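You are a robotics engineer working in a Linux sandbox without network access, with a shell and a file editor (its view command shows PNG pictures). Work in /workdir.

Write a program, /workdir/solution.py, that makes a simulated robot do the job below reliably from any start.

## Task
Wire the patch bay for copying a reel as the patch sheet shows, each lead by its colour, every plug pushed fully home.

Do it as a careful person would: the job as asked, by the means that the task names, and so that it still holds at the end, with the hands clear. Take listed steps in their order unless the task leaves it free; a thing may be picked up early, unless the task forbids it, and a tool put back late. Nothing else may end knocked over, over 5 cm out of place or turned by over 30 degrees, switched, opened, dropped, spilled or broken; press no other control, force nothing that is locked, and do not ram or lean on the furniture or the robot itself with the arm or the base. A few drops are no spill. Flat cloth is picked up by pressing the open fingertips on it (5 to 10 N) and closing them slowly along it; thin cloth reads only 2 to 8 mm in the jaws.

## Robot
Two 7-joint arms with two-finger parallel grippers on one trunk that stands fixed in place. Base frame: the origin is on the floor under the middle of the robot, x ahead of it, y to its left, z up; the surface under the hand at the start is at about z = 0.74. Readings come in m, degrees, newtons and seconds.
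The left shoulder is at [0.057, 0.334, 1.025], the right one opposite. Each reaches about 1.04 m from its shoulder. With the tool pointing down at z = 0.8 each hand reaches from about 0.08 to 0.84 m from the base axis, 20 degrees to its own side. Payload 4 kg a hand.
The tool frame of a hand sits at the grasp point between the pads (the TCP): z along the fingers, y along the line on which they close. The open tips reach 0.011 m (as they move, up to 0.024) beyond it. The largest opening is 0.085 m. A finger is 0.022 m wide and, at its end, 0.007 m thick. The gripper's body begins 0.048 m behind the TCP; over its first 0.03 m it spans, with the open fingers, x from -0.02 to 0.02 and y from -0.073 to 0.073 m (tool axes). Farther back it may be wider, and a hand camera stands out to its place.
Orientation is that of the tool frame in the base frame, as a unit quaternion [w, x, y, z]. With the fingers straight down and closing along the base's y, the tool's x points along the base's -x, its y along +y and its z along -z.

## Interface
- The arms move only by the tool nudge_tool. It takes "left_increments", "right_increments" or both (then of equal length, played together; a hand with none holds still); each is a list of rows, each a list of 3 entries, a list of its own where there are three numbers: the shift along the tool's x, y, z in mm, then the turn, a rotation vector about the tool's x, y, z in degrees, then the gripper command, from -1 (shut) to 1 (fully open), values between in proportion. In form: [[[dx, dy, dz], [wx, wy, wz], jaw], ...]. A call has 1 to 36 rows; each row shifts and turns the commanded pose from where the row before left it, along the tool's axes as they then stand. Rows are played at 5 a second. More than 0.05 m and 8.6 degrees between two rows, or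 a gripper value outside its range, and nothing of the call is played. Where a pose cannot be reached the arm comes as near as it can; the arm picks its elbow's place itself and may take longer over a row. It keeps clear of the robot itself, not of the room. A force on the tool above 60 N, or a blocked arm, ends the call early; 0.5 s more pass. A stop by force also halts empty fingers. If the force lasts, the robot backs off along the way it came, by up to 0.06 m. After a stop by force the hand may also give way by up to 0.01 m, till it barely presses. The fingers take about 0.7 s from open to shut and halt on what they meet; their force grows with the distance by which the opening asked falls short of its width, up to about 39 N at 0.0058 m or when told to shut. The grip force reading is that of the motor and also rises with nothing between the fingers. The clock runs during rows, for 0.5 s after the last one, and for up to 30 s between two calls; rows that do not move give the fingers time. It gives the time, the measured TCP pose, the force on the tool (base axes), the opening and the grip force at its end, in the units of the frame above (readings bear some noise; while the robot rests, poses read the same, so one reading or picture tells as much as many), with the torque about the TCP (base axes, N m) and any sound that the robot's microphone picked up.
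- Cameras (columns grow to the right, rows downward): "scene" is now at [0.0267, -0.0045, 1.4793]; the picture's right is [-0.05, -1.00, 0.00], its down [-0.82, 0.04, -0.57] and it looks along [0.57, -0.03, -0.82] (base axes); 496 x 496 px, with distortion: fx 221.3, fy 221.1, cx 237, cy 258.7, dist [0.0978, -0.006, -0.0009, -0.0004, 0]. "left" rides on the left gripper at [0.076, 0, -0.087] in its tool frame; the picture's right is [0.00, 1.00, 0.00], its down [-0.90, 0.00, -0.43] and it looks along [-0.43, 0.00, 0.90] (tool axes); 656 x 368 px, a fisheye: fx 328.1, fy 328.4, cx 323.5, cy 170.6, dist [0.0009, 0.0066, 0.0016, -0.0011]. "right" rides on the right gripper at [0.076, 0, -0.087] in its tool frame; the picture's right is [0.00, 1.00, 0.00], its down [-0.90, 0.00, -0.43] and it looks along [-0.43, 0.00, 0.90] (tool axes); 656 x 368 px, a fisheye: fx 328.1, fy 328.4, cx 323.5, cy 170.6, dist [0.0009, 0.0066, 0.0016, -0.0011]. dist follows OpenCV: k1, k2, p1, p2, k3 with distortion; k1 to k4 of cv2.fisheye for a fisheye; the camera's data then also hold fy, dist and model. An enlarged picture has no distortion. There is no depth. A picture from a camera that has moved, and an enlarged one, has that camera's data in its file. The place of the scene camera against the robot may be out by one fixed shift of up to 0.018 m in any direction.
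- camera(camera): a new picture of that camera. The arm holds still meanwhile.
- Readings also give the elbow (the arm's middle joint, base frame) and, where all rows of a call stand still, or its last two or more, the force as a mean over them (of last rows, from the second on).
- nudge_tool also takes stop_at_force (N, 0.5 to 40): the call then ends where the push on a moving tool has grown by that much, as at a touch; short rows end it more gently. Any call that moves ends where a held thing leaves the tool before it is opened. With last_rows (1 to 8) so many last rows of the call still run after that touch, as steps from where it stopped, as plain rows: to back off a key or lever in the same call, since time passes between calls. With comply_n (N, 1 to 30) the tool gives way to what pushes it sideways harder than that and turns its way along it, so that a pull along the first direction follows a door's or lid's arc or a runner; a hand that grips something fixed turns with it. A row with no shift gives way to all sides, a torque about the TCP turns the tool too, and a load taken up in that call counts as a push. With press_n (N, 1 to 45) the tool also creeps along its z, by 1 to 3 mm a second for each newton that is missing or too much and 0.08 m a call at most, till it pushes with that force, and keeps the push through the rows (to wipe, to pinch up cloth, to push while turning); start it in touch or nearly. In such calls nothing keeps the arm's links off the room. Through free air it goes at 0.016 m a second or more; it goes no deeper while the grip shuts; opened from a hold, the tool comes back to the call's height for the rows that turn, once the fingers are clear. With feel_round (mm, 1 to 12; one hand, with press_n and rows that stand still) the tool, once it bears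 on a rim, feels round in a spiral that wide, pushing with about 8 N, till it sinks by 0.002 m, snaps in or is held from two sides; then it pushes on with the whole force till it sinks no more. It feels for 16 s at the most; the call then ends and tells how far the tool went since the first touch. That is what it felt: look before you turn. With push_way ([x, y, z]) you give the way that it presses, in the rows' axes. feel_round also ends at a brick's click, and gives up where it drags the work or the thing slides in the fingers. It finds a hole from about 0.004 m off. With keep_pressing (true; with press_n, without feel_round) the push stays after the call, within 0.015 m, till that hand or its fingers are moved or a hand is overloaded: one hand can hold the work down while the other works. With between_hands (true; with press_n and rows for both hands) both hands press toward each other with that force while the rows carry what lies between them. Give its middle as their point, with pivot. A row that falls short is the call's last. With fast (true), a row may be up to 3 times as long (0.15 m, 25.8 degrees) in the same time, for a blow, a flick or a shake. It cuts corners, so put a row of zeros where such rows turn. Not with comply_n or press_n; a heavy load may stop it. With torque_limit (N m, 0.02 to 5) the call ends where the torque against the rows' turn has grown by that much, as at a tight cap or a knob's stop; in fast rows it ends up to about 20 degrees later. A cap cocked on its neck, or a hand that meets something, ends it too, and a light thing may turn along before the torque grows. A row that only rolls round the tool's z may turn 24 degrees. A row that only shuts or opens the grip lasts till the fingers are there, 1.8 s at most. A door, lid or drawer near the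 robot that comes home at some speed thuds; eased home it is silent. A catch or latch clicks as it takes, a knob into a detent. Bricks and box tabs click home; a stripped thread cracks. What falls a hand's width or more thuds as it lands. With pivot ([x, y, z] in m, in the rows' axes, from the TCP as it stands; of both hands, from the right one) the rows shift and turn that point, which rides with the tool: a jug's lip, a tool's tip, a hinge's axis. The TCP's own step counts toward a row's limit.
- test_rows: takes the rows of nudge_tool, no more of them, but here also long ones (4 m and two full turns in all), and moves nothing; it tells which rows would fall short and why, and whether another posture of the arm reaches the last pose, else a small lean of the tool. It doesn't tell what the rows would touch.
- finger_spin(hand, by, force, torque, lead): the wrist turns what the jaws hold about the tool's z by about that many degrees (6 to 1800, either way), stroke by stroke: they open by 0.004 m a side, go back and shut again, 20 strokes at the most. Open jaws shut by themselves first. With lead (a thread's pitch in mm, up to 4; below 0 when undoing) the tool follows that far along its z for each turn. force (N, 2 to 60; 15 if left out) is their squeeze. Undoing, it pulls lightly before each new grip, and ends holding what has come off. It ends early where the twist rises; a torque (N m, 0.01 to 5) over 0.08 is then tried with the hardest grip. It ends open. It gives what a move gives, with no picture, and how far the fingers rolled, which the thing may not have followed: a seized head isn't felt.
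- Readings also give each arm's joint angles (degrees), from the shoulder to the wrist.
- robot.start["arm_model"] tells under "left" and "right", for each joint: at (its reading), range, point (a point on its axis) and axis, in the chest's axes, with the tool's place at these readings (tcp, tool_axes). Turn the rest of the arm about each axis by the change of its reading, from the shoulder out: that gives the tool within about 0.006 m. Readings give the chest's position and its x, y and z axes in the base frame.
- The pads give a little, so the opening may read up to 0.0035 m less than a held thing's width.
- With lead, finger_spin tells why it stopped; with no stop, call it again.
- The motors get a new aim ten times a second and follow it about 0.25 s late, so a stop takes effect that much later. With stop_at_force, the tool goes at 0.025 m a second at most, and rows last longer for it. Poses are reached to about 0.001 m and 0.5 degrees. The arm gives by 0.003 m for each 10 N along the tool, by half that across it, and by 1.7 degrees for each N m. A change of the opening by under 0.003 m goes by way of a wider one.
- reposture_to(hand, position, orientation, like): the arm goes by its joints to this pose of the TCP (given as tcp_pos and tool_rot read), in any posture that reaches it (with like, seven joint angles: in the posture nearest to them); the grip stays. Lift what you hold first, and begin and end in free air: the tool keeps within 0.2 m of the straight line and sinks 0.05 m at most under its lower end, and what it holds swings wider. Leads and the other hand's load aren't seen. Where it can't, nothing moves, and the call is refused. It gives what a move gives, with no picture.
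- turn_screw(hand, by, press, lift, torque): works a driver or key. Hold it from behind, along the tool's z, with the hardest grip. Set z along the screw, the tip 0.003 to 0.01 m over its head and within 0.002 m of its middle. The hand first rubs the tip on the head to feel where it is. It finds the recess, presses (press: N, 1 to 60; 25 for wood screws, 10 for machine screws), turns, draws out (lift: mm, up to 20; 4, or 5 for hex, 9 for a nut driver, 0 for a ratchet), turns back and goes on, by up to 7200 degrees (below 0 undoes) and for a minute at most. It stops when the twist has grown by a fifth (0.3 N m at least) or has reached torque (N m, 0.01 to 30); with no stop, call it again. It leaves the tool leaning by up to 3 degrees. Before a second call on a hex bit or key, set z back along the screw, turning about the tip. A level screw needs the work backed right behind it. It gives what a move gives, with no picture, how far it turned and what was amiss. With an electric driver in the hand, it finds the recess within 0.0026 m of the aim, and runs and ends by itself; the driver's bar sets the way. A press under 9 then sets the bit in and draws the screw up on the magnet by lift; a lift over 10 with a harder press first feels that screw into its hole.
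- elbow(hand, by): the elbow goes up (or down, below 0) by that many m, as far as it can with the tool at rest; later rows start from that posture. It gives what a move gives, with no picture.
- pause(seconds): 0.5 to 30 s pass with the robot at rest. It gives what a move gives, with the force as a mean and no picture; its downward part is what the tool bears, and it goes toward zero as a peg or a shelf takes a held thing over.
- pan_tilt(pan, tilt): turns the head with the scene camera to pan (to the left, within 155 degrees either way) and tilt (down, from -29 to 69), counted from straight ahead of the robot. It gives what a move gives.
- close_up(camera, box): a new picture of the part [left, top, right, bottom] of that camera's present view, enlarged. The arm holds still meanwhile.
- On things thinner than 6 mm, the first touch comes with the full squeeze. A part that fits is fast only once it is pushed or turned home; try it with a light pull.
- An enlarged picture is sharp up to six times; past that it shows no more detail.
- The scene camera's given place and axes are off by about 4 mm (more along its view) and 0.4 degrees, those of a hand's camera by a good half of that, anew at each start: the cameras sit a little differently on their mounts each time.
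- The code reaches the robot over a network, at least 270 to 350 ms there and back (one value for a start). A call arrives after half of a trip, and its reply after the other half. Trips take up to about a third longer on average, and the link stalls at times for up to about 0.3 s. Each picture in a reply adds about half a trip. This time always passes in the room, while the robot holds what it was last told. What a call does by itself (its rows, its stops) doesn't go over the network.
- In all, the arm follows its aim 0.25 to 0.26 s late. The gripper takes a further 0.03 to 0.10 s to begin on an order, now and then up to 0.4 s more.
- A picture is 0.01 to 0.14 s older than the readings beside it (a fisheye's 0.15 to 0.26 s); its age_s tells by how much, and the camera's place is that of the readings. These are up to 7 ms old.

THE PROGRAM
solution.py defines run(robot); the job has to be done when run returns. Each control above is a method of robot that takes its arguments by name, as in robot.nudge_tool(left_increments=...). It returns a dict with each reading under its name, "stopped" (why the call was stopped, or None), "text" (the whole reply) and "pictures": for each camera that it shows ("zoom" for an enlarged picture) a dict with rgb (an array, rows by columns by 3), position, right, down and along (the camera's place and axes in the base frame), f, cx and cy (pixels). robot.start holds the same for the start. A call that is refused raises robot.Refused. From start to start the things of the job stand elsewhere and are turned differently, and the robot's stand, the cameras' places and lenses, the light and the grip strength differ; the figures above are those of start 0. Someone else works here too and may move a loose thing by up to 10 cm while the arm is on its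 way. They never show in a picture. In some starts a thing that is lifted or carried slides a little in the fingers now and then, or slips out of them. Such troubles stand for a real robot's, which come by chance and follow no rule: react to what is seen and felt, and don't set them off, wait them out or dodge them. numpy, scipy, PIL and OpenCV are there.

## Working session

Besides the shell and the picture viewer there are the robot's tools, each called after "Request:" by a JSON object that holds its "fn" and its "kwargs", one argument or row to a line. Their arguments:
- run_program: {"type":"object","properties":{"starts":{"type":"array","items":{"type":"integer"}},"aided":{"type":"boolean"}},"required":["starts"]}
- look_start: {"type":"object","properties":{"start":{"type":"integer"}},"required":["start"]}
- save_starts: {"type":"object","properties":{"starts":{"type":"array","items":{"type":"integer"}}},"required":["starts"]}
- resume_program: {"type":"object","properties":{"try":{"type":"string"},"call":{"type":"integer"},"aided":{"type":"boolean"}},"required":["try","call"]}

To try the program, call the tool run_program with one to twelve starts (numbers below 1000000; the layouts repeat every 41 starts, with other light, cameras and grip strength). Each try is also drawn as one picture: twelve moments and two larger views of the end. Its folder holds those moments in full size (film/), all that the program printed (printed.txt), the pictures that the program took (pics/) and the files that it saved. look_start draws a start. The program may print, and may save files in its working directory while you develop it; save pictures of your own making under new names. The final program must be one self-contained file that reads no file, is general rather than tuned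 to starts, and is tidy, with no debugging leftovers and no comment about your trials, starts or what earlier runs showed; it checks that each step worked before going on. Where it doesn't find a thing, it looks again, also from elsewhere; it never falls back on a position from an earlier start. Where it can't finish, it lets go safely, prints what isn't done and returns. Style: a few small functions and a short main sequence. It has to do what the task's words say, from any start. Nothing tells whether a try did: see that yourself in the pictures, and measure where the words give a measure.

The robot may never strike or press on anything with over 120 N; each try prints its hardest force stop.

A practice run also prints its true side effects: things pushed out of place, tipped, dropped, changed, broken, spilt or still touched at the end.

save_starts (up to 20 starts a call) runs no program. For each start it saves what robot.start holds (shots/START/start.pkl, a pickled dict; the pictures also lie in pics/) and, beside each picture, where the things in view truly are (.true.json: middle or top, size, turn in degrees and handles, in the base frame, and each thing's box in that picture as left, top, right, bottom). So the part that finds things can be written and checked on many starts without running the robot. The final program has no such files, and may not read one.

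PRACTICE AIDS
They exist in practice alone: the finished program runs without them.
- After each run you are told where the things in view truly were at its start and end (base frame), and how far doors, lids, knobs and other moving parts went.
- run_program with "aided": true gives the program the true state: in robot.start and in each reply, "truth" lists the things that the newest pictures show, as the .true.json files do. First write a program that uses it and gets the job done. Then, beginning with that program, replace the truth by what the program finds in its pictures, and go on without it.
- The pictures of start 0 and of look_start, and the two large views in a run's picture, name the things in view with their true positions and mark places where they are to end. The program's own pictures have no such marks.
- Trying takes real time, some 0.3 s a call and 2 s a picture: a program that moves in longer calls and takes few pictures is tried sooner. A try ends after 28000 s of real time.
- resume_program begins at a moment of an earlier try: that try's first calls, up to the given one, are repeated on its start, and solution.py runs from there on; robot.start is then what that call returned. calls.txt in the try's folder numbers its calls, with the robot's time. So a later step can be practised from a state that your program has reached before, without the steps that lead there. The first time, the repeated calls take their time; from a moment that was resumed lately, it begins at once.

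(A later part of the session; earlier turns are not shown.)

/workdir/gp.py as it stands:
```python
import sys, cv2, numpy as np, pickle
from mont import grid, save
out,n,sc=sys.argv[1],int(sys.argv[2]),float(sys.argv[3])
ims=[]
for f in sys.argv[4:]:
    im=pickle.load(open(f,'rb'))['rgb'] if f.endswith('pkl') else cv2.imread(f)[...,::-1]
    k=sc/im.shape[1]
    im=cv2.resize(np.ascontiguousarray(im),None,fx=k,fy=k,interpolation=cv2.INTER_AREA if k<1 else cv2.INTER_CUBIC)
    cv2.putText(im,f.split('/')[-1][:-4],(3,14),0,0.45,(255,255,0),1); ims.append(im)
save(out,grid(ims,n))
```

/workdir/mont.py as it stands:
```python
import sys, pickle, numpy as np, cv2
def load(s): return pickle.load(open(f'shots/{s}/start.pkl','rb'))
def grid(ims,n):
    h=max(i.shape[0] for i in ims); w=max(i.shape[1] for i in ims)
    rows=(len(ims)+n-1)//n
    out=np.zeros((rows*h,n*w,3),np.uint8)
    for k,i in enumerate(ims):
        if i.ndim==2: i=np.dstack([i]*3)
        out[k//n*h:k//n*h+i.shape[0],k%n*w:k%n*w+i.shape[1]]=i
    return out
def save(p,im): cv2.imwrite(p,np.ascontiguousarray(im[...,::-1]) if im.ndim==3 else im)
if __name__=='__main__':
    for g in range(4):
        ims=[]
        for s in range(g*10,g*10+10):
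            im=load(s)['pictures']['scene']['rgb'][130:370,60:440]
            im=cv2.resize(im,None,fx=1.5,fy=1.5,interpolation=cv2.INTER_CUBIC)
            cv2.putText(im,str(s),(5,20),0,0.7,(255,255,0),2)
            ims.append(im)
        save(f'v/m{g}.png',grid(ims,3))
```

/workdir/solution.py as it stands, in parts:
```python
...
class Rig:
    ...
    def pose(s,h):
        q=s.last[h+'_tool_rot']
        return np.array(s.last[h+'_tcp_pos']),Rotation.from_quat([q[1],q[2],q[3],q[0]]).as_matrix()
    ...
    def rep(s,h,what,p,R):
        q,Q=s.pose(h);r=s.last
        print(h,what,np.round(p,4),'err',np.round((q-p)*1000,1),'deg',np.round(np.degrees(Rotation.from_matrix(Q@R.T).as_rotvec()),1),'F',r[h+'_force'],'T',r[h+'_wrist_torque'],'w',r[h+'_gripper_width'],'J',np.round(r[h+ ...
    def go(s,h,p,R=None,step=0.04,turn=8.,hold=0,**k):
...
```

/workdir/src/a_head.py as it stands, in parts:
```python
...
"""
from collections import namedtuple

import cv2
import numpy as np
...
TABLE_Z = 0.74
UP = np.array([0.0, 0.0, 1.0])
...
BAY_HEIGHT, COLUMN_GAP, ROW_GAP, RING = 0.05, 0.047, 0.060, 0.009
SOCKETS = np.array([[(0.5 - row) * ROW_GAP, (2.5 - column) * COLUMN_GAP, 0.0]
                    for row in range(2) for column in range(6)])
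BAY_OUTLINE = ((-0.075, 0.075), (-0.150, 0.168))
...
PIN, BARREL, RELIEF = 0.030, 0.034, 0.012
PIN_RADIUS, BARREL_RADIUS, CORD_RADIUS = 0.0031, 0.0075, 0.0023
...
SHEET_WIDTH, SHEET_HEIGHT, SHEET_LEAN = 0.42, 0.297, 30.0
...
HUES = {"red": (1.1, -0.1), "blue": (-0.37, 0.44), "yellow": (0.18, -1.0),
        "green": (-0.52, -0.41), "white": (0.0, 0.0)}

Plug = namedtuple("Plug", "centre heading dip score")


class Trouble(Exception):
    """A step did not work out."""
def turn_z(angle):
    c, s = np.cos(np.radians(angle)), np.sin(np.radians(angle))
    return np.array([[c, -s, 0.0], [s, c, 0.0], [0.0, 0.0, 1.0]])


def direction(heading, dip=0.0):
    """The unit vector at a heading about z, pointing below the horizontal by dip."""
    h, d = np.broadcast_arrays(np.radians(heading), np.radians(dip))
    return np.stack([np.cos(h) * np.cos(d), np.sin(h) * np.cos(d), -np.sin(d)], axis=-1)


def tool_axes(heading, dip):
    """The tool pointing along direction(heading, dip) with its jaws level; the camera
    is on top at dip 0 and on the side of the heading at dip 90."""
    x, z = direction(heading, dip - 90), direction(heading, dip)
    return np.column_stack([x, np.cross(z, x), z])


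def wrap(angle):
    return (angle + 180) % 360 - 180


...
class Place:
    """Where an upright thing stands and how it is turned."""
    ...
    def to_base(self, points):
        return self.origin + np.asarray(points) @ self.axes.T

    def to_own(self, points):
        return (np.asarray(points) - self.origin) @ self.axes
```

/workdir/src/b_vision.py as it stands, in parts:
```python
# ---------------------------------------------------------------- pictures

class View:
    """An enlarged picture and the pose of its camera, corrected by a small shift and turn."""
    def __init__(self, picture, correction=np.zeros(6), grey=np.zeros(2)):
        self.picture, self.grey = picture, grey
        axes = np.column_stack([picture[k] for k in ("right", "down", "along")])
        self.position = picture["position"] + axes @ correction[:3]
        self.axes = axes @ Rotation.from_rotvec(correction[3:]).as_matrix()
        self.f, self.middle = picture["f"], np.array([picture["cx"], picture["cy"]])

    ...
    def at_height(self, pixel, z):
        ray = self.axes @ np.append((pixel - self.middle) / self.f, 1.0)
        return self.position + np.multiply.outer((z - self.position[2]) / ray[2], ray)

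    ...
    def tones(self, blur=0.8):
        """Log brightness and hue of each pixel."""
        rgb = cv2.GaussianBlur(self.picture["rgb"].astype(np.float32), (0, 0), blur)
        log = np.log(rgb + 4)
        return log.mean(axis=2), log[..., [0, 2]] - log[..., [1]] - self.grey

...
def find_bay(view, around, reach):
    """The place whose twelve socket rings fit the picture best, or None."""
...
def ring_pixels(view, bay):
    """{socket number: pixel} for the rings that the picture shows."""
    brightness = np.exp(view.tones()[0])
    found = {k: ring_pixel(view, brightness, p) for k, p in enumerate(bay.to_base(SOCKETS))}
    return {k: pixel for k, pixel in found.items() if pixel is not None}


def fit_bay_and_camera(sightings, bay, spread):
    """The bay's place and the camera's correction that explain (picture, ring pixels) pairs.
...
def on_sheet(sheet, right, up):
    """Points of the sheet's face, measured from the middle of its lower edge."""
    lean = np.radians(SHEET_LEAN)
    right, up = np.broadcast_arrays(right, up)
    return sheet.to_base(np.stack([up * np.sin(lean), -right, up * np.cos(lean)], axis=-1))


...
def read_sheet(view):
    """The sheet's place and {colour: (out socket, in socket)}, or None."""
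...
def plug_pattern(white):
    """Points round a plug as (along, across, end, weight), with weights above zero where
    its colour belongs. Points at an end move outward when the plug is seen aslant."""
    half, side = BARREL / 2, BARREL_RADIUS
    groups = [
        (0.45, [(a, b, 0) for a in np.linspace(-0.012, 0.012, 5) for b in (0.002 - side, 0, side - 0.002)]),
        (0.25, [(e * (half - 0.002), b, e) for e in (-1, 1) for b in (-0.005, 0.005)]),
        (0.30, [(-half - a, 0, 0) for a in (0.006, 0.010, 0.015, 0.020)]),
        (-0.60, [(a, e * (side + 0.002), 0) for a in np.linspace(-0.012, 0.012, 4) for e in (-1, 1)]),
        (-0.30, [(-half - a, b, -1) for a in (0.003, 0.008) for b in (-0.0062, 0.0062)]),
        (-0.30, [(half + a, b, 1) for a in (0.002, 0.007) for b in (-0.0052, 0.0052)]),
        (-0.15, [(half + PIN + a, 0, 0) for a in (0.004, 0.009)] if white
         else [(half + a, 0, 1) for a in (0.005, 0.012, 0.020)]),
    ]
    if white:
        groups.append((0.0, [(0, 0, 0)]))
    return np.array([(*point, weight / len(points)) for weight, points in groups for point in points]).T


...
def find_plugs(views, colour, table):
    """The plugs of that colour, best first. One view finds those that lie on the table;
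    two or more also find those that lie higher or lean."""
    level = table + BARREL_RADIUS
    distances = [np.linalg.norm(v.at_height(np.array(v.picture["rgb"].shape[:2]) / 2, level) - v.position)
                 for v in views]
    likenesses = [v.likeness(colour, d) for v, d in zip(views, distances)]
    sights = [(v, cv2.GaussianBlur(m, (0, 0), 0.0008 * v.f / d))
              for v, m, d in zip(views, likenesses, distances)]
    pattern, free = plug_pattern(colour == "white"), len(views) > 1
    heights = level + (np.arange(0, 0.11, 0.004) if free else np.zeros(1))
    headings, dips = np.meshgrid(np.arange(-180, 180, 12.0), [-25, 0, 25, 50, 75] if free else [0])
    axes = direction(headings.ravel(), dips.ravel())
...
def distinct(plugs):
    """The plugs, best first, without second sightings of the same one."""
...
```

View /workdir/v/a.png

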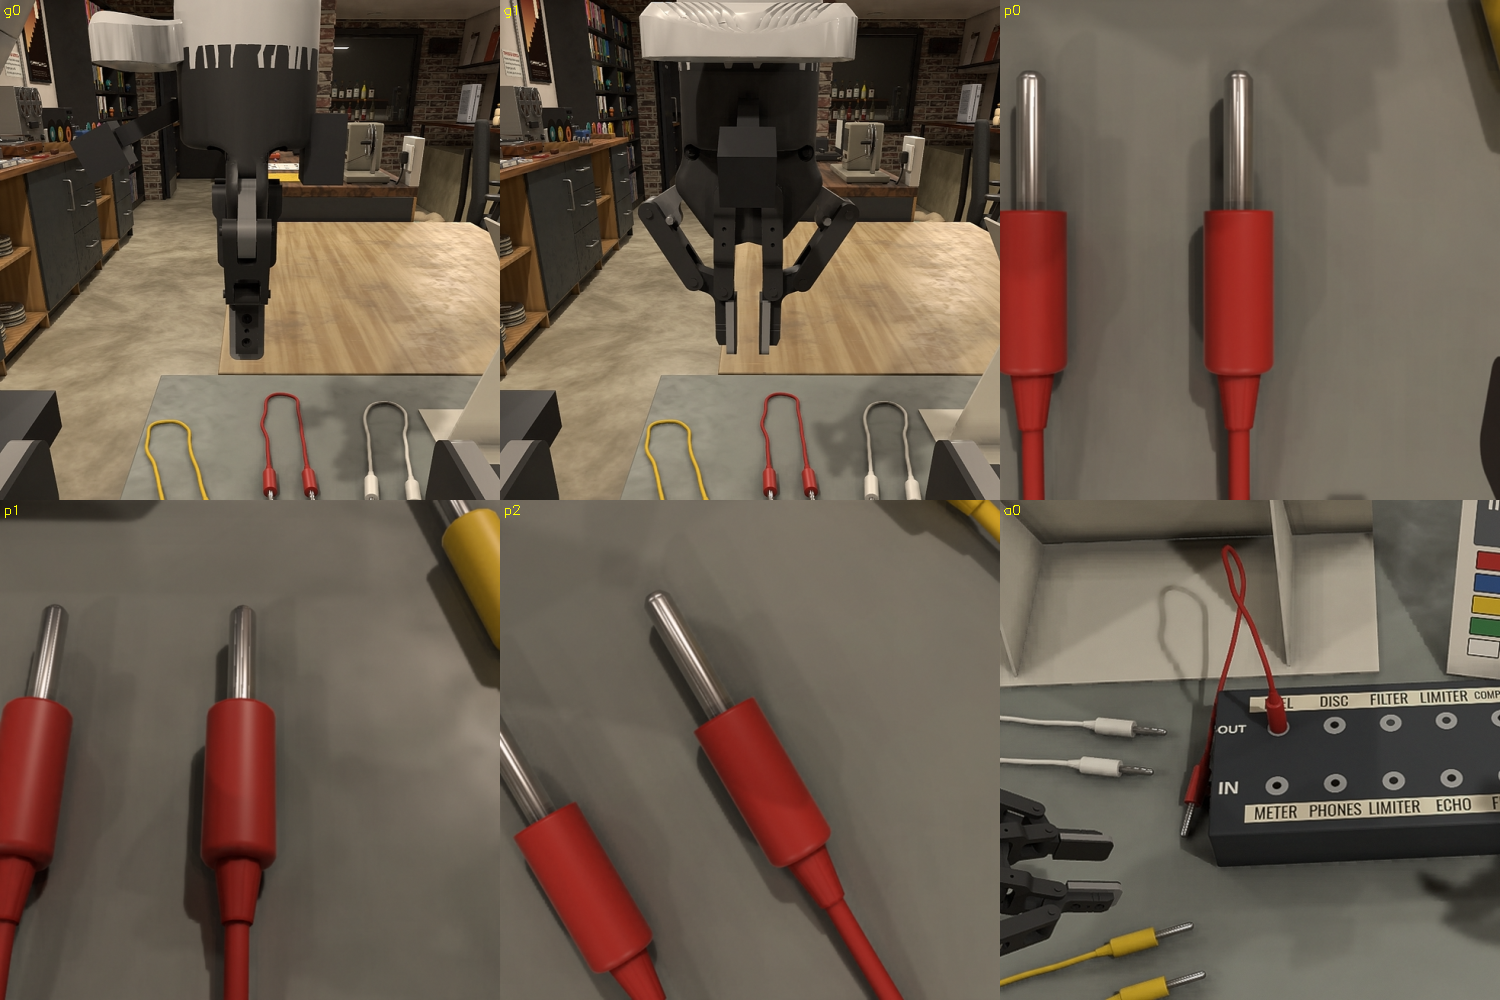

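```bash
cd /workdir && python gp.py v/a.png 4 375 runs/006_start0/a*.pkl runs/007_start0/a*.pkl
```

```text
(no output)
```

View /workdir/v/a.png

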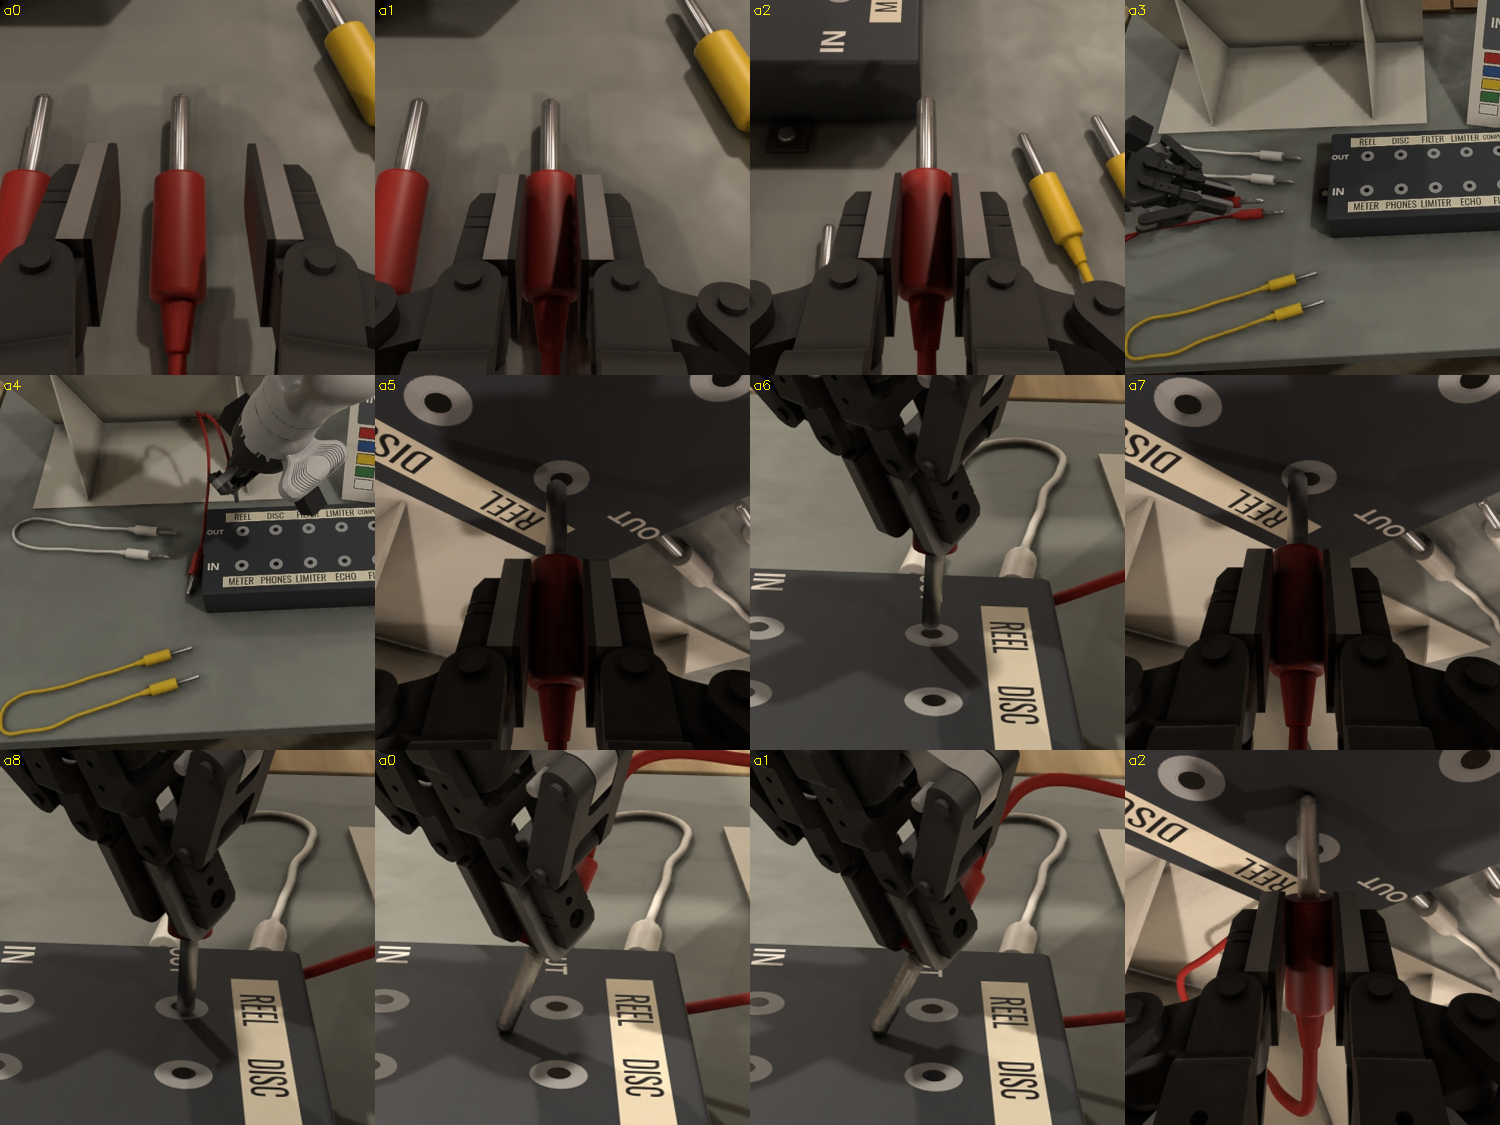

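```bash
cd /workdir && cat > src/c_robot.py <<'E'


# ---------------------------------------------------------------- the robot

class Camera:
    """One of the robot's cameras, with what has been learnt about its mount and colour cast."""

    def __init__(self, robot, name):
        self.robot, self.name = robot, name
        self.correction, self.grey = np.zeros(6), np.zeros(2)
        self.refresh()

    def refresh(self):
        self.lens = self.robot.camera(camera=self.name)["pictures"][self.name]
        self.position = self.lens["position"]
        self.axes = np.column_stack([self.lens[k] for k in ("right", "down", "along")])

    def look(self, point, radius):
        """An enlarged view of what lies within that radius of the point."""
        lens, (height, width) = self.lens, self.lens["rgb"].shape[:2]
        seen = (point - self.position) @ self.axes + radius * direction([45, 135, 225, 315]) * 2 ** 0.5
        off = np.linalg.norm(seen[:, :2], axis=1)
        angle = np.arctan2(off, seen[:, 2])
        if lens.get("model") != "fisheye":
            angle = np.tan(np.minimum(angle, 1.1))
        pixels = [lens["cx"], lens["cy"]] + (lens["f"] * angle / off)[:, None] * seen[:, :2]
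        low = np.clip(pixels.min(axis=0), 0, [width - 40, height - 40])
        high = np.clip(pixels.max(axis=0), low + 40, [width, height])
        reply = self.robot.close_up(camera=self.name, box=[int(v) for v in (*low, *high)])
        return View(reply["pictures"]["zoom"], self.correction, self.grey)


class Hand:
    """One arm with its gripper and camera."""

    def __init__(self, robot, side):
        self.robot, self.side, self.sign = robot, side, 1 if side == "left" else -1
        self.reading, self.parked = robot.pause(seconds=0.5), False
        self.opening = self.read("gripper_width")
        self.camera = Camera(robot, side)
        position, axes = self.frame()
        self.mount = (self.camera.position - position) @ axes, axes.T @ self.camera.axes
        self.bay = None

    def read(self, name):
        return self.reading[f"{self.side}_{name}"]

    def frame(self):
        w, x, y, z = self.read("tool_rot")
        return np.array(self.read("tcp_pos")), Rotation.from_quat([x, y, z, w]).as_matrix()

    def pose(self):
        position, axes = self.frame()
        heading = np.degrees(np.arctan2(axes[0, 1], -axes[1, 1]))
        dip = np.degrees(np.arctan2(-axes[2, 2], axes[:, 2] @ direction(heading)))
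        return Pose(position, heading, dip)

    def unwound(self, heading):
        """The heading within the turn that the wrist can cover."""
        return wrap(heading + 60 * self.sign) - 60 * self.sign

    def rows(self, poses, step, turn):
        (position, axes), last, rows = self.frame(), self.pose(), []
        jaw = float(np.clip(2 * self.opening / FULL_OPENING - 1, -1, 1))
        for pose in poses:
            start = np.r_[last.position, self.unwound(last.heading), last.dip]
            change = np.r_[pose.position, self.unwound(pose.heading), pose.dip] - start
            count = int(max(np.linalg.norm(change[:3]) / step, np.linalg.norm(change[3:]) / turn)) + 1
            for k in range(1, count + 1):
                between = start + change * k / count
                new_axes = tool_axes(*between[3:])
                spin = Rotation.from_matrix(axes.T @ new_axes).as_rotvec(degrees=True)
                rows.append([(1000 * (between[:3] - position) @ axes).tolist(), spin.tolist(), jaw])
                position, axes = between[:3], new_axes
            last = pose
        return rows

    def play(self, rows, **stops):
        """Play the rows; tells whether they were stopped."""
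        self.parked = False
        for first in range(0, len(rows), 36):
            self.reading = self.robot.nudge_tool(**{f"{self.side}_increments": rows[first:first + 36]}, **stops)
            if self.reading["stopped"]:
                return True
        return False

    def move(self, *poses, step=0.04):
        """Go through free air by way of these poses."""
        stopped = self.play(self.rows(poses, step, 7.5))
        if stopped or np.linalg.norm(self.frame()[0] - poses[-1].position) > 0.015:
            raise Trouble(f"the {self.side} hand did not get where it was sent")

    def settle(self, pose, within=0.0003):
        """Go to the pose and take out what error is left."""
        for _ in range(4):
            self.move(pose)
            if np.linalg.norm(self.frame()[0] - pose.position) < within:
                break

    def press_down(self, depth, force):
        """Go down slowly until the push has grown by that force; tells whether it did."""
        return self.play(self.rows([self.pose().raised(-depth)], 0.002, 7.5), stop_at_force=force)

    def grip(self, opening):
        self.opening = opening
        jaw = self.rows([self.pose()], 1, 90)[0][2]
        self.play([[[0, 0, 0], [0, 0, 0], jaw]])
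        return self.read("gripper_width")

    def look(self, point, radius):
        position, axes = self.frame()
        self.camera.position, self.camera.axes = position + axes @ self.mount[0], axes @ self.mount[1]
        return self.camera.look(point, radius)

    def viewpoint(self, point, heading, dip, distance):
        """The pose at which the camera faces the point from that distance."""
        offset, axes = self.mount
        return Pose(point - tool_axes(heading, dip) @ (offset + distance * axes[:, 2]), heading, dip)

    def park(self):
        """Go up and out to the side, where the head's camera sees past the arm."""
        if self.parked:
            return
        position, heading, dip = self.pose()
        rest = Pose(np.array([0.35, 0.5 * self.sign, CLEAR_Z]), -90 * self.sign, 70)
        _, axes = self.frame()
        lift = np.array([min(position[0], 0.45), position[1], max(position[2], CLEAR_Z)]) - position
        count = int(np.linalg.norm(lift) / 0.04) + 1
        self.opening = max(self.opening, 0.03)
        jaw = self.rows([self.pose()], 1, 90)[0][2]
        self.play([[(1000 * lift @ axes / count).tolist(), [0, 0, 0], jaw]] * count)
        x, y, z, w = Rotation.from_matrix(tool_axes(rest.heading, rest.dip)).as_quat()
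        self.reading = self.robot.reposture_to(hand=self.side, position=rest.position.tolist(),
                                               orientation=[w, x, y, z], like=REST_JOINTS)
        self.parked = True
E
python - <<'E'
import re
s=open('/workdir/src/a_head.py').read()
s=s.replace('''Plug = namedtuple("Plug", "centre heading dip score")
''','''# The robot: its jaws' opening, a height above all on the table, and an arm's joints at rest.
FULL_OPENING, CLEAR_Z = 0.085, TABLE_Z + 0.36
REST_JOINTS = [-88, 23, -65, 85, 3, 93, 113]

Plug = namedtuple("Plug", "centre heading dip score")


class Pose(namedtuple("Pose", "position heading dip")):
    """A pose of a tool whose jaws are level."""

    def raised(self, height):
        return self._replace(position=self.position + height * UP)
''')
open('/workdir/src/a_head.py','w').write(s)
s=open('/workdir/src/b_vision.py').read()
s=s.replace('''    if white:
        groups.append((0.0, [(0, 0, 0)]))
''','')
open('/workdir/src/b_vision.py','w').write(s)
E
cat > exp.py <<'E'

def run(robot):
    import pickle
    np.set_printoptions(suppress=True,precision=4,linewidth=200)
    L=Hand(robot,'left'); print(L.pose())
    L.park(); print(L.pose(), L.read('joint angles'))
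    for poses in ([Pose(np.array([.5,.1,.9]),-90,30)],[Pose(np.array([.5,.1,.9]),-90,30),Pose(np.array([.35,.2,.8]),0,30)],[Pose(np.array([.5,.1,.9]),-90,30),Pose(np.array([1.2,-.3,.8]),-90,30)],[Pose(np.array([.5,.0,.9]),-175,120),Pose(np.array([.5,.0,.9]),-235,120)]):
        r=robot.test_rows(left_increments=L.rows(poses,0.3,45))
        print(r)
    r=robot.pause(seconds=0.5); print({k:v for k,v in r.items() if k!='truth'})
E
cat src/a_head.py src/b_vision.py src/c_robot.py exp.py > solution.py
python - <<'E'
import json,numpy as np
for s in range(0,40,3):
    T=json.load(open(f'/workdir/shots/{s}/pics/000_scene.true.json'))['things']
    if s==0: print([ (t['name']) for t in T]); print([t for t in T if 'plug' not in t['name'] and 'lead' not in t['name']])
E
```

```text
['patch lead', 'jack plug', 'jack plug', 'patch lead', 'jack plug', 'jack plug', 'patch lead', 'jack plug', 'jack plug', 'patch lead', 'jack plug', 'jack plug', 'patch lead', 'jack plug', 'jack plug', 'patch sheet']
[{'name': 'patch sheet', 'centre': [0.728, -0.297, 0.873], 'size': [0.42, 0.193, 0.265], 'yaw': -102.0, 'tilt': 0, 'foot_top_z': [0.74, 1.005], 'box': [243, 154, 369, 244]}]
```

Request:
{"fn": "run_program", "kwargs": {
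  "starts": [0],
  "aided": true
}}

```text
start 0: the program ran to its end; ended at 8 s after 9 calls; force stops 0; side effects: none; picture: runs/013_start0/film.png
truly, at the start (base frame, m): patch lead middle [0.495, 0.366, 0.743]; jack plug middle [0.473, 0.236, 0.747], turned 165.0 degrees; jack plug middle [0.517, 0.236, 0.747], turned 107.0 degrees; patch lead middle [0.424, -0.348, 0.743]; jack plug middle [0.415, -0.217, 0.747], turned 53.0 degrees; jack plug middle [0.459, -0.221, 0.747], turned 155.0 degrees; patch lead middle [0.359, 0.299, 0.743]; jack plug middle [0.372, 0.169, 0.747], turned 161.0 degrees; jack plug middle [0.415, 0.18, 0.747], turned 178.0 degrees; patch lead middle [0.512, -0.442, 0.743]; jack plug middle [0.485, -0.314, 0.747], turned 169.0 degrees; jack plug middle [0.529, -0.312, 0.747], turned 90.0 degrees; patch lead middle [0.627, 0.348, 0.743]; jack plug middle [0.582, 0.225, 0.747], turned 71.0 degrees; jack plug middle [0.625, 0.218, 0.747], turned 153.0 degrees; patch sheet middle [0.728, -0.297, 0.873], turned -102.0 degrees
truly, at the end (base frame, m): patch lead middle [0.495, 0.366, 0.743]; jack plug middle [0.473, 0.236, 0.747], turned 165.0 degrees; jack plug middle [0.517, 0.236, 0.747], turned 107.0 degrees; patch lead middle [0.424, -0.348, 0.743]; jack plug middle [0.415, -0.217, 0.747], turned 53.0 degrees; jack plug middle [0.459, -0.221, 0.747], turned 155.0 degrees; patch lead middle [0.359, 0.299, 0.743]; jack plug middle [0.372, 0.169, 0.747], turned 161.0 degrees; jack plug middle [0.415, 0.18, 0.747], turned 178.0 degrees; patch lead middle [0.512, -0.442, 0.743]; jack plug middle [0.485, -0.314, 0.747], turned 169.0 degrees; jack plug middle [0.529, -0.312, 0.747], turned 90.0 degrees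; patch lead middle [0.627, 0.348, 0.743]; jack plug middle [0.582, 0.225, 0.747], turned 71.0 degrees; jack plug middle [0.625, 0.218, 0.747], turned 153.0 degrees; patch sheet middle [0.728, -0.297, 0.873], turned -102.0 degrees
-0.312, 0.747], 'size': [0.015, 0.015, 0.076], 'yaw': 90.0, 'tilt': 90, 'foot_top_z': [0.74, 0.755]}, {'name': 'patch lead', 'centre': [0.627, 0.348, 0.743], 'corners': [[0.626, 0.424, 0.742], [0.589, 0.261, 0.747], [0.632, 0.253, 0.747], [0.658, 0.421, 0.742]], 'top_z': 0.747}, {'name': 'jack plug', 'centre': [0.582, 0.225, 0.747], 'size': [0.015, 0.015, 0.076], 'yaw': 71.0, 'tilt': 90, 'foot_top_z': [0.74, 0.755]}, {'name': 'jack plug', 'centre': [0.625, 0.218, 0.747], 'size': [0.015, 0.015, 0.076], 'yaw': 153.0, 'tilt': 90, 'foot_top_z': [0.74, 0.755]}, {'name': 'patch sheet', 'centre': [0.728, -0.297, 0.873], 'size': [0.42, 0.193, 0.265], 'yaw': -102.0, 'tilt': 0, 'foot_top_z': [0.74, 1.005]}], 'pictures': {}}
{'stopped': None, 'text': 'time_s: 8.3\nleft_tcp_pos: [0.3504, 0.5, 1.1]\nleft_tool_rot: [-0.124, -0.695, 0.698, -0.123]\nleft_force: [0.2, -0.2, 0.1]\nleft_mean force: [0.22, -0.06, 0.02]\nleft_wrist_torque: [0.01, -0.02, 0.03]\nleft_gripper_width: 0.0851\nleft_finger_force: 0.0\nleft_joint angles: [-86.8, 23.0, -63.8, 84.5, 2.2, 93.3, 113.5]\nleft_elbow: [0.0625, 0.489, 1.4154]\nright_tcp_pos: [0.5164, -0.1691, 1.0186]\nright_tool_rot: [0.0, 0.0, 1.0, 0.0]\nright_force: [-0.2, 0.3, -0.2]\nright_mean force: [-0.04, -0.03, -0.47]\nright_wrist_torque: [0.01, 0.03, -0.01]\nright_gripper_width: 0.0852\nright_finger_force: 0.1\nright_joint angles: [-5.4, 31.0, -41.9, 78.0, 20.5, 78.7, 143.7]\nright_elbow: [0.2718, -0.3571, 1.388]\nchest position: [0.0, 0.0001, 1.0247]\nchest axes: [[1.0, 0.0, 0.0], [0.0, 1.0, 0.0], [0.0, 0.0, 1.0]]\nhead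 pan, tilt: [-3.1, 55.2]', 'time_s': 8.3, 'left_tcp_pos': [0.3504, 0.5, 1.1], 'left_tool_rot': [-0.124, -0.695, 0.698, -0.123], 'left_force': [0.2, -0.2, 0.1], 'left_mean force': [0.22, -0.06, 0.02], 'left_wrist_torque': [0.01, -0.02, 0.03], 'left_gripper_width': 0.0851, 'left_finger_force': 0.0, 'left_joint angles': [-86.8, 23.0, -63.8, 84.5, 2.2, 93.3, 113.5], 'left_elbow': [0.0625, 0.489, 1.4154], 'right_tcp_pos': [0.5164, -0.1691, 1.0186], 'right_tool_rot': [0.0, 0.0, 1.0, 0.0], 'right_force': [-0.2, 0.3, -0.2], 'right_mean force': [-0.04, -0.03, -0.47], 'right_wrist_torque': [0.01, 0.03, -0.01], 'right_gripper_width': 0.0852, 'right_finger_force': 0.1, 'right_joint angles': [-5.4, 31.0, -41.9, 78.0, 20.5, 78.7, 143.7], 'right_elbow': [0.2718, -0.3571, 1.388], 'chest position': [0.0, 0.0001, 1.0247], 'chest axes': [[1.0, 0.0, 0.0], [0.0, 1.0, 0.0], [0.0, 0.0, 1.0]], 'head pan, tilt': [-3.1, 55.2], 'pictures': {}}
```

```bash
cd /workdir && python - <<'E'
import re
for l in open('runs/013_start0/printed.txt').read().split('\n')[:6]:
    print(l.split("'truth'")[0][:1500]);print()
E
```

```text
Pose(position=array([0.4621, 0.286 , 1.0648]), heading=np.float64(180.0), dip=np.float64(90.0))

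Pose(position=array([0.3503, 0.5002, 1.1   ]), heading=np.float64(-90.15957774121131), dip=np.float64(69.79628442759459)) [-86.9, 23.0, -63.8, 84.5, 2.1, 93.3, 113.5]

{'stopped': None, 'text': 'every row is in reach', 'every row is in reach': '', 

{'stopped': None, 'text': 'left hand would fall short: row 4, 5 (row 4: joint 4 at its end (1 is at the shoulder); short by 0.059 m and 25.0 degrees; no clear posture reaches the last pose from here; it does with the tool turned by [15.0, 0.0, 26.0] degrees about the base axes)', 'left hand would fall short': 'row 4, 5 (row 4: joint 4 at its end (1 is at the shoulder); short by 0.059 m and 25.0 degrees; no clear posture reaches the last pose from here; it does with the tool turned by [15.0, 0.0, 26.0] degrees about the base axes)', 

{'stopped': None, 'text': 'left hand would fall short: row 4, 5 (row 4: joint 4 at its end (1 is at the shoulder); short by 0.211 m and 0.0 degrees; no clear posture reaches the last pose from here)', 'left hand would fall short': 'row 4, 5 (row 4: joint 4 at its end (1 is at the shoulder); short by 0.211 m and 0.0 degrees; no clear posture reaches the last pose from here)', 

{'stopped': None, 'text': 'every row is in reach', 'every row is in reach': '', 
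```

```bash
cd /workdir && python - <<'E'
s=open('src/b_vision.py').read()
s=s.replace('''v.at_height(np.array(v.picture["rgb"].shape[:2]) / 2, level)''','''v.at_height(v.middle, level)''')
open('src/b_vision.py','w').write(s)
s=open('src/c_robot.py').read()
s=s.replace('''    def settle(self''','''    def reaches(self, *poses):
        reply = self.robot.test_rows(**{f"{self.side}_increments": self.rows(poses, 0.2, 40)})
        return "short" not in reply["text"]

    def settle(self''')
open('src/c_robot.py','w').write(s)
E
cat > src/d_plan.py <<'E'


# ---------------------------------------------------------------- room for the hand

def plug_balls(plug):
    """A plug as balls (x, y, z, radius)."""
    parts = [(a, BARREL_RADIUS) for a in np.linspace(-0.013, 0.013, 7)]
    parts += [(BARREL / 2 + a, PIN_RADIUS) for a in np.linspace(0.004, PIN - 0.003, 6)]
    parts += [(-BARREL / 2 - a, 0.004) for a in (0.004, 0.009)]
    along, radius = np.array(parts).T
    return np.column_stack([plug.centre + along[:, None] * direction(plug.heading, plug.dip), radius])


def lattice(xs, ys, zs):
    return np.stack(np.meshgrid(xs, ys, zs), axis=-1).reshape(-1, 3)


def balls(points, radius):
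    return np.column_stack([points.reshape(-1, 3), np.full(points.size // 3, radius)])


def clearance(pose, opening, obstacles):
    """The least distance between the hand and the balls."""
    pad = opening / 2
    boxes = np.array([[-0.011, pad, -0.013, 0.011, pad + 0.007, 0.024],      # pad
                      [-0.009, pad, -0.013, 0.009, pad + 0.013, 0.020],      # finger
                      [-0.015, pad, -0.035, 0.015, pad + 0.035, -0.012],     # knuckle
                      [-0.020, 0.0, -0.100, 0.020, 0.072, -0.032],           # links and body
                      [-0.055, 0.0, -0.122, 0.000, 0.020, -0.085],           # connector
                      [0.000, 0.0, -0.170, 0.100, 0.046, -0.084],            # cameras
                      [-0.048, 0.0, -0.360, 0.048, 0.048, -0.100]])          # wrist
    own = (obstacles[:, :3] - pose.position) @ tool_axes(pose.heading, pose.dip)
    own[:, 1] = np.abs(own[:, 1])
    outside = np.maximum(boxes[:, None, :3] - own, own - boxes[:, None, 3:])
    return (np.linalg.norm(np.maximum(outside, 0), axis=2) - obstacles[:, 3]).min()


def grip_pose(plug, tilt, along=0.0, aside=0.0, turned=False):
    """The pose that holds the plug near the pads' ends, tilted against its axis."""
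    heading, lean = plug.heading + 180 * turned, -plug.dip if turned else plug.dip
    sin, cos = np.sin(np.radians(tilt)), np.cos(np.radians(tilt))
    back = 0.024 * cos + (0.011 * sin - 0.014 if tilt < 45 else 0.0)
    above = 0.024 * sin + 0.011 * abs(cos) - BARREL_RADIUS
    position = (plug.centre + along * direction(plug.heading, plug.dip) + aside * direction(heading + 90)
                - back * direction(heading, lean) + above * direction(heading, lean - 90))
    return Pose(position, heading, tilt + lean)


def grips(plug, obstacles, tilts, alongs, turns):
    """Grips that have room, best first."""
    obstacles = np.vstack([obstacles, plug_balls(plug)])
    obstacles = obstacles[np.linalg.norm(obstacles[:, :3] - plug.centre, axis=1) < 0.42]
    found = []
    for rank, (along, tilt, turned) in enumerate(product(alongs, tilts, turns)):
        options = []
        for opening, aside in ((0.034, 0), (0.028, 0), (0.028, 0.003), (0.028, -0.003), (0.021, 0),
                               (0.021, 0.001), (0.021, -0.001), (0.015, 0)):
            pose = grip_pose(plug, tilt, along, aside, turned)
            options.append((min(clearance(pose, opening, obstacles), 0.008), opening, pose))
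        room, opening, pose = max(options, key=lambda option: option[:2])
        if room > 0.001:
            found.append((min(room, 0.004) - 0.0001 * rank, Grip(pose, opening, tilt, along, turned)))
    return [grip for _, grip in sorted(found, key=lambda pair: -pair[0])]
E
cat > src/e_job.py <<'E'


# ---------------------------------------------------------------- the job

class Job:
    """The robot, and what is known about the things on the table."""

    def __init__(self, robot):
        self.robot = robot
        self.hands = [Hand(robot, "left"), Hand(robot, "right")]
        self.filled = {}

    def park(self):
        for hand in self.hands:
            hand.park()

    def survey(self):
        """Find the bay, learn the cameras' mounts from it, and read the sheet."""
        self.park()
        self.robot.pan_tilt(pan=0, tilt=52)
        self.head = Camera(self.robot, "scene")
        for x, y in ((0.6, -0.02), (0.6, 0.25), (0.6, -0.3), (0.8, 0.0), (0.4, 0.0)):
            around = np.array([x, y, TABLE_Z + BAY_HEIGHT])
            view = self.head.look(around, 0.28)
            rough = find_bay(view, around, 0.3)
            if rough is not None:
                break
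        else:
            raise Trouble("the patch bay is not in sight")
        self.head.grey = np.median(view.tones()[1], axis=(0, 1))
        for hand in self.hands:
            self.calibrate(hand, rough)
        self.bay = self.hands[0].bay
        self.table = self.bay.origin[2] - BAY_HEIGHT
        spread = np.r_[[1e-5] * 4, [0.01] * 3, [0.005] * 3]
        self.head.correction = fit_bay_and_camera([(view.picture, ring_pixels(view, rough))], self.bay, spread)[1]
        for x, y, radius in ((0.16, -0.27, 0.33), (0.16, -0.1, 0.4), (0.16, 0.27, 0.33), (0.16, -0.4, 0.4)):
            found = read_sheet(self.head.look(self.bay.to_base([x, y, 0.08]), radius))
            if found:
                self.sheet, self.wiring = found
                return
        raise Trouble("the patch sheet cannot be read")

    def calibrate(self, hand, bay):
        spread, sightings = np.r_[0.02, 0.02, 0.001, 3, [0.003] * 3, [0.005] * 3], []
        hand.grip(FULL_OPENING)
        for heading, dip, distance in ((90, 65, 0.33), (60, 50, 0.26), (135, 90, 0.22), (180, 115, 0.30), (180, 100, 0.19)):
            hand.move(hand.viewpoint(bay.origin, bay.turn - heading * hand.sign, dip, distance))
            view = hand.look(bay.origin, 0.15)
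            seen = bay if sightings else find_bay(view, bay.origin, 0.2) or bay
            rings = ring_pixels(view, seen)
            if len(rings) >= 4:
                if not sightings:
                    hand.camera.grey = np.median(view.tones()[1], axis=(0, 1))
                sightings.append((view.picture, rings))
                bay, hand.camera.correction = fit_bay_and_camera(sightings, bay, spread)
        if len(sightings) < 3:
            raise Trouble(f"the {hand.side} camera cannot make out the sockets")
        hand.bay = bay
        hand.park()

    def obstacles(self, plugs):
        (front, back), (right, left) = BAY_OUTLINE
        bay = lattice(np.linspace(front, back, 16), np.linspace(right, left, 32), np.linspace(-0.045, 0, 5))
        rear = lattice([REAR], np.arange(-0.7, 0.7, 0.025), np.arange(-0.04, 0.23, 0.025))
        sheet = on_sheet(self.sheet, np.linspace(-0.5, 0.5, 21)[:, None] * SHEET_WIDTH,
                         np.linspace(0, SHEET_HEIGHT, 15))
        seated = [Plug(self.bay.to_base(SOCKETS[k]) + BARREL / 2 * UP, 0, 90, 1) for k in self.filled]
        return np.vstack([balls(self.bay.to_base(bay), 0.004), balls(self.bay.to_base(rear), 0.012),
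                          balls(sheet, 0.015), *map(plug_balls, plugs + seated)])

    def is_loose(self, plug):
        x, y, z = self.bay.to_own(plug.centre)
        (front, back), (right, left) = BAY_OUTLINE
        return -0.27 < x < REAR and not (front < x < back + 0.06 and right < y < left)

    def scan(self, colour):
        """Where the head's camera sees loose plugs of that colour."""
        self.park()
        plugs = []
        for y in (0.0, 0.33, -0.33):
            view = self.head.look(self.bay.to_base([-0.07, y, -BAY_HEIGHT]), 0.22)
            plugs += find_plugs([view], colour, self.table)
        return distinct([plug for plug in plugs if self.is_loose(plug)])

    def inspect(self, hand, point):
        """{colour: plugs} round that point, from two views of the hand's camera."""
        views = []
        x, y, _ = self.bay.to_own(point)
        for shift in (0.0, -0.09):
            below = self.bay.to_base([min(x + 0.03, REAR - 0.1) + shift, y, -BAY_HEIGHT])
            pose = hand.viewpoint(below, -90 * hand.sign, 65, 0.29)
            hand.move(*([] if views else [pose.raised(0.1)]), pose)
            views.append(hand.look(point, 0.09))
        return {colour: find_plugs(views, colour, self.table) for colour in HUES}

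    def upright(self, hand, socket, grip_tip, dip, height):
        """The pose that holds the pin's tip that high over the socket."""
        heading = self.bay.turn - INSERT_HEADING * hand.sign
        tip = hand.bay.to_base(SOCKETS[socket]) + height * UP
        return Pose(tip - tool_axes(heading, dip) @ grip_tip, heading, dip)

    def fetch(self, colour):
        """Take up a plug of that colour at the slant for plugging in; gives the hand."""
        rough = self.scan(colour)
        if not rough:
            raise Trouble(f"no loose {colour} plug is in sight")
        rough = rough[0]
        hand = self.hands[int(np.sin(np.radians(rough.heading)) > 0)]
        seen = self.inspect(hand, rough.centre)
        everything = sum(seen.values(), [])
        options = []
        for plug in seen[colour][:2]:
            others = self.obstacles([p for p in everything if p is not plug])
            for grip in grips(plug, others, [SLANT], [0.0], [False]):
                if hand.reaches(grip.pose.raised(0.1), grip.pose):
                    options.append((plug, grip))
        if not options:
            raise Trouble(f"no room to grip the {colour} plug")
        plug, grip = min(options, key=lambda option: option[0].centre[0])
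        self.take(hand, plug, grip, colour)
        return hand

    def take(self, hand, plug, grip, colour):
        hand.opening = grip.opening
        hand.move(grip.pose.raised(0.12), grip.pose.raised(0.03))
        hand.look(plug.centre, 0.05)
        hand.settle(grip.pose.raised(0.012), 0.0006)
        hand.press_down(0.015, 3)
        width = hand.grip(0.0)
        position, axes = hand.frame()
        hand.look(position + axes @ (TIP - 0.038 * PLUG_AXIS), 0.045)
        if not 0.012 < width < 0.0165:
            raise Trouble(f"the {colour} plug is not in the jaws")

    def lay_out(self, hand, socket):
        """Let the lead's other plug hang, and lay it down in front of the bay."""
        heading = self.bay.turn - 90 * hand.sign
        ahead = direction(heading)
        spot = self.bay.to_base([-0.17, SOCKETS[socket][1], -BAY_HEIGHT])
        high = hand.pose()._replace(position=np.r_[hand.pose().position[:2], self.table + 0.48])
        way = LAY_WAY * ahead
        over = Pose(spot - 0.06 * way + 0.065 * ahead + 0.48 * UP, heading, SLANT)
        corner = over._replace(position=np.r_[over.position[0], high.position[1], over.position[2]])
        hand.move(high, corner, over)
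        hand.robot.pause(seconds=1.5)
        hand.move(over.raised(-0.04), over._replace(position=over.position + 0.13 * way - 0.17 * UP), step=0.02)

    def insert(self, hand, socket):
        position, axes = hand.frame()
        hand.look(position + axes @ (TIP - 0.038 * PLUG_AXIS), 0.045)
        at = lambda height: self.upright(hand, socket, TIP, SLANT + 90, height)
        hand.move(at(0.13), at(0.02), step=0.03)
        for offset in PECKS:
            pose = at(0.004)
            pose = pose._replace(position=pose.position + turn_z(pose.heading) @ [*offset, 0])
            hand.settle(pose)
            hand.press_down(0.014, 9)
            depth = at(0).position[2] - hand.frame()[0][2]
            print("peck", offset, round(1000 * depth, 1), hand.read("force"))
            if depth > 0.005:
                break
            hand.move(hand.pose().raised(0.005))
        else:
            raise Trouble("the pin does not find its socket")
        hand.press_down(PIN - depth + 0.008, 22)
        print("home", round(1000 * (at(0).position[2] - hand.frame()[0][2]), 1), hand.read("force"), hand.reading.get("heard"))
        hand.grip(0.026)
        position, axes = hand.frame()
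        back = hand.pose()._replace(position=position - 0.06 * axes[:, 2])
        hand.move(back, back._replace(position=position - 0.22 * axes[:, 2]))

    def wire(self, colour):
        for number, socket in enumerate(self.wiring[colour][::FIRST]):
            hand = self.fetch(colour)
            if number == 0:
                self.lay_out(hand, socket)
            else:
                hand.move(hand.pose().raised(0.12))
            self.insert(hand, socket)
            self.filled[socket] = colour


def run(robot):
    job = Job(robot)
    job.survey()
    for colour in ("yellow", "blue", "white", "red", "green"):
        try:
            job.wire(colour)
        except Trouble as trouble:
            print("Not done:", trouble)
            for hand in job.hands:
                hand.grip(0.03)
    job.park()
E
python - <<'E'
s=open('/workdir/src/a_head.py').read()
s=s.replace('''from collections import namedtuple
''','''from collections import namedtuple
from itertools import product
''')
s=s.replace('''Plug = namedtuple("Plug", "centre heading dip score")
''','''# The grip for plugging in: the hand's tilt against the plug, and the plug's axis and tip in it.
SLANT = 30.0
PLUG_AXIS = np.array([np.sin(np.radians(SLANT)), 0.0, np.cos(np.radians(SLANT))])
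TIP = np.array([0.0175, 0.0, 0.0584])

# How far behind the bay's middle the hands may go; the stands are beyond that.
REAR = 0.13
INSERT_HEADING, LAY_WAY, FIRST = 180, -1, -1
PECKS = [(a * 0.0018, b * 0.0015) for b in (0, 1, -1) for a in (0, 1, -1, 2, -2)]

Plug = namedtuple("Plug", "centre heading dip score")
Grip = namedtuple("Grip", "pose opening tilt along turned")
''')
open('/workdir/src/a_head.py','w').write(s)
E
cat > dev.py <<'E'


# ================================================================ development hooks
import pickle as _pk, time as _tm, traceback as _tb, functools as _ft
np.set_printoptions(suppress=True, precision=4, linewidth=200)
_log = open("log.txt", "w"); _S = {"t": 0, "n": 0, "truth": None, "calls": 0, "tag": ""}
def print(*a):
    _log.write(f"[{_S['calls']} {_S['t']:.0f}] " + " ".join(str(x) for x in a) + "\n"); _log.flush()
def _fmt(x):
    if isinstance(x, Plug): return f"P({x.centre} h{x.heading:.0f} d{x.dip:.0f} s{x.score:.2f}{_err(x)})"
    if isinstance(x, Pose): return f"({x.position} h{x.heading:.0f} d{x.dip:.0f})"
    if isinstance(x, Hand): return x.side
    if isinstance(x, Place): return f"Place({x.origin} {x.turn:.2f})"
    if isinstance(x, (float, np.floating)): return f"{x:.4g}"
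    if isinstance(x, (list, tuple)): return "[" + ", ".join(map(_fmt, x)) + "]"
    if isinstance(x, dict): return "{" + ", ".join(f"{k}: {_fmt(v)}" for k, v in x.items() if not (isinstance(v, list) and not v)) + "}"
    if isinstance(x, (Job, View)): return ""
    if isinstance(x, np.ndarray) and x.size > 12: return f"array{x.shape}"
    return str(x)
def _plugs():
    return np.array([t["centre"] for t in _S["truth"] or [] if t["name"] == "jack plug"]).reshape(-1, 3)
def _err(p):
    T = _plugs()
    if not len(T): return ""
    e = p.centre + 0.009 * direction(p.heading, p.dip) - T
    e = e[np.linalg.norm(e, axis=1).argmin()]
    return f" e{np.round(e * 1000).astype(int).tolist()}"
class _Robot:
    def __init__(s, r): s._r = r; s.start = r.start; s.Refused = r.Refused
    def __getattr__(s, n):
        f = getattr(s._r, n)
        def g(**k):
            _S["calls"] += 1
            try: r = f(**k)
            except s._r.Refused as e: print("REFUSED", n, e); raise
            _S["t"] = r.get("time_s", _S["t"])
            if r.get("pictures"): _S["truth"] = r.get("truth")
            if n == "test_rows" and "short" in r["text"]: print("  test:", r["text"][:150])
            e = {a: v for a, v in r.items() if not a.startswith(("left", "right", "chest", "head", "text", "time_s", "pictures", "truth", "stopped", "every row")) and "joints allow" not in a}
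            if n not in ("close_up", "camera") and (e or (r.get("stopped") and "stop_at_force" not in k)): print("  EXTRA", n, e, r.get("stopped"))
            if n == "nudge_tool":
                h = "left" if "left_increments" in k else "right"
                if np.linalg.norm(r[h + "_force"]) > 3 and "stop_at_force" not in k: print("  FORCE", h, r[h + "_force"], r[h + "_tcp_pos"])
            return r
        return g
def _trace(owner, name):
    f = getattr(owner, name) if not isinstance(owner, dict) else owner[name]
    @_ft.wraps(f)
    def g(*a, **k):
        t = _tm.process_time(); old = _S["tag"]; _S["tag"] = name
        print(">", name, _fmt([x for x in a if not isinstance(x, Job)]))
        try: r = f(*a, **k)
        except Trouble as e: print("!", name, e); raise
        finally: _S["tag"] = old
        if r is not None: print("<", name, _fmt(r), f"cpu {_tm.process_time() - t:.1f}")
        return r
    if isinstance(owner, dict): owner[name] = g
    else: setattr(owner, name, g)
for _n in list(vars(Job)):
    if _n in _TRACE: _trace(Job, _n)
_look = Camera.look
def _look2(s, point, radius):
    v = _look(s, point, radius); _S["n"] += 1
    name = f"{_S['n']:03d}_{_S['tag']}_{s.name[0]}"
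    extra = {h.side: h.frame() for h in _S.get("hands", [])}
    _pk.dump(dict(v.picture, correction=s.correction, grey=s.grey, truth=_S["truth"], point=point, frames=extra), open(name + ".pkl", "wb"))
    print("  pic", name)
    return v
Camera.look = _look2
_hinit = Hand.__init__
def _hinit2(s, *a): _hinit(s, *a); _S.setdefault("hands", []).append(s)
Hand.__init__ = _hinit2
_grip = Hand.grip
def _grip2(s, o):
    w = _grip(s, o); print("  grip", s.side, o, w, s.read("finger_force"), _fmt(s.pose()), s.read("force"), np.round(s.read("joint angles")).astype(int)); return w
Hand.grip = _grip2
_cal = Job.calibrate
def _cal2(s, h, b): _cal(s, h, b); print("  cal", _fmt(h.bay), h.camera.correction, h.camera.grey)
Job.calibrate = _cal2
_run = run
def run(robot):
    try: _run(_Robot(robot))
    except Exception: print(_tb.format_exc()); raise
E
cat > mk.sh <<'E'
#!/bin/bash
# mk.sh [extra python lines]: development build
cd /workdir
(cat src/*.py; echo; echo '_TRACE="survey calibrate scan inspect fetch take lay_out insert wire put_down held set_aside check".split()'; cat dev.py; echo "$1") > solution.py
python -m py_compile solution.py
E
chmod +x mk.sh; ./mk.sh
```

```text
(no output)
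```

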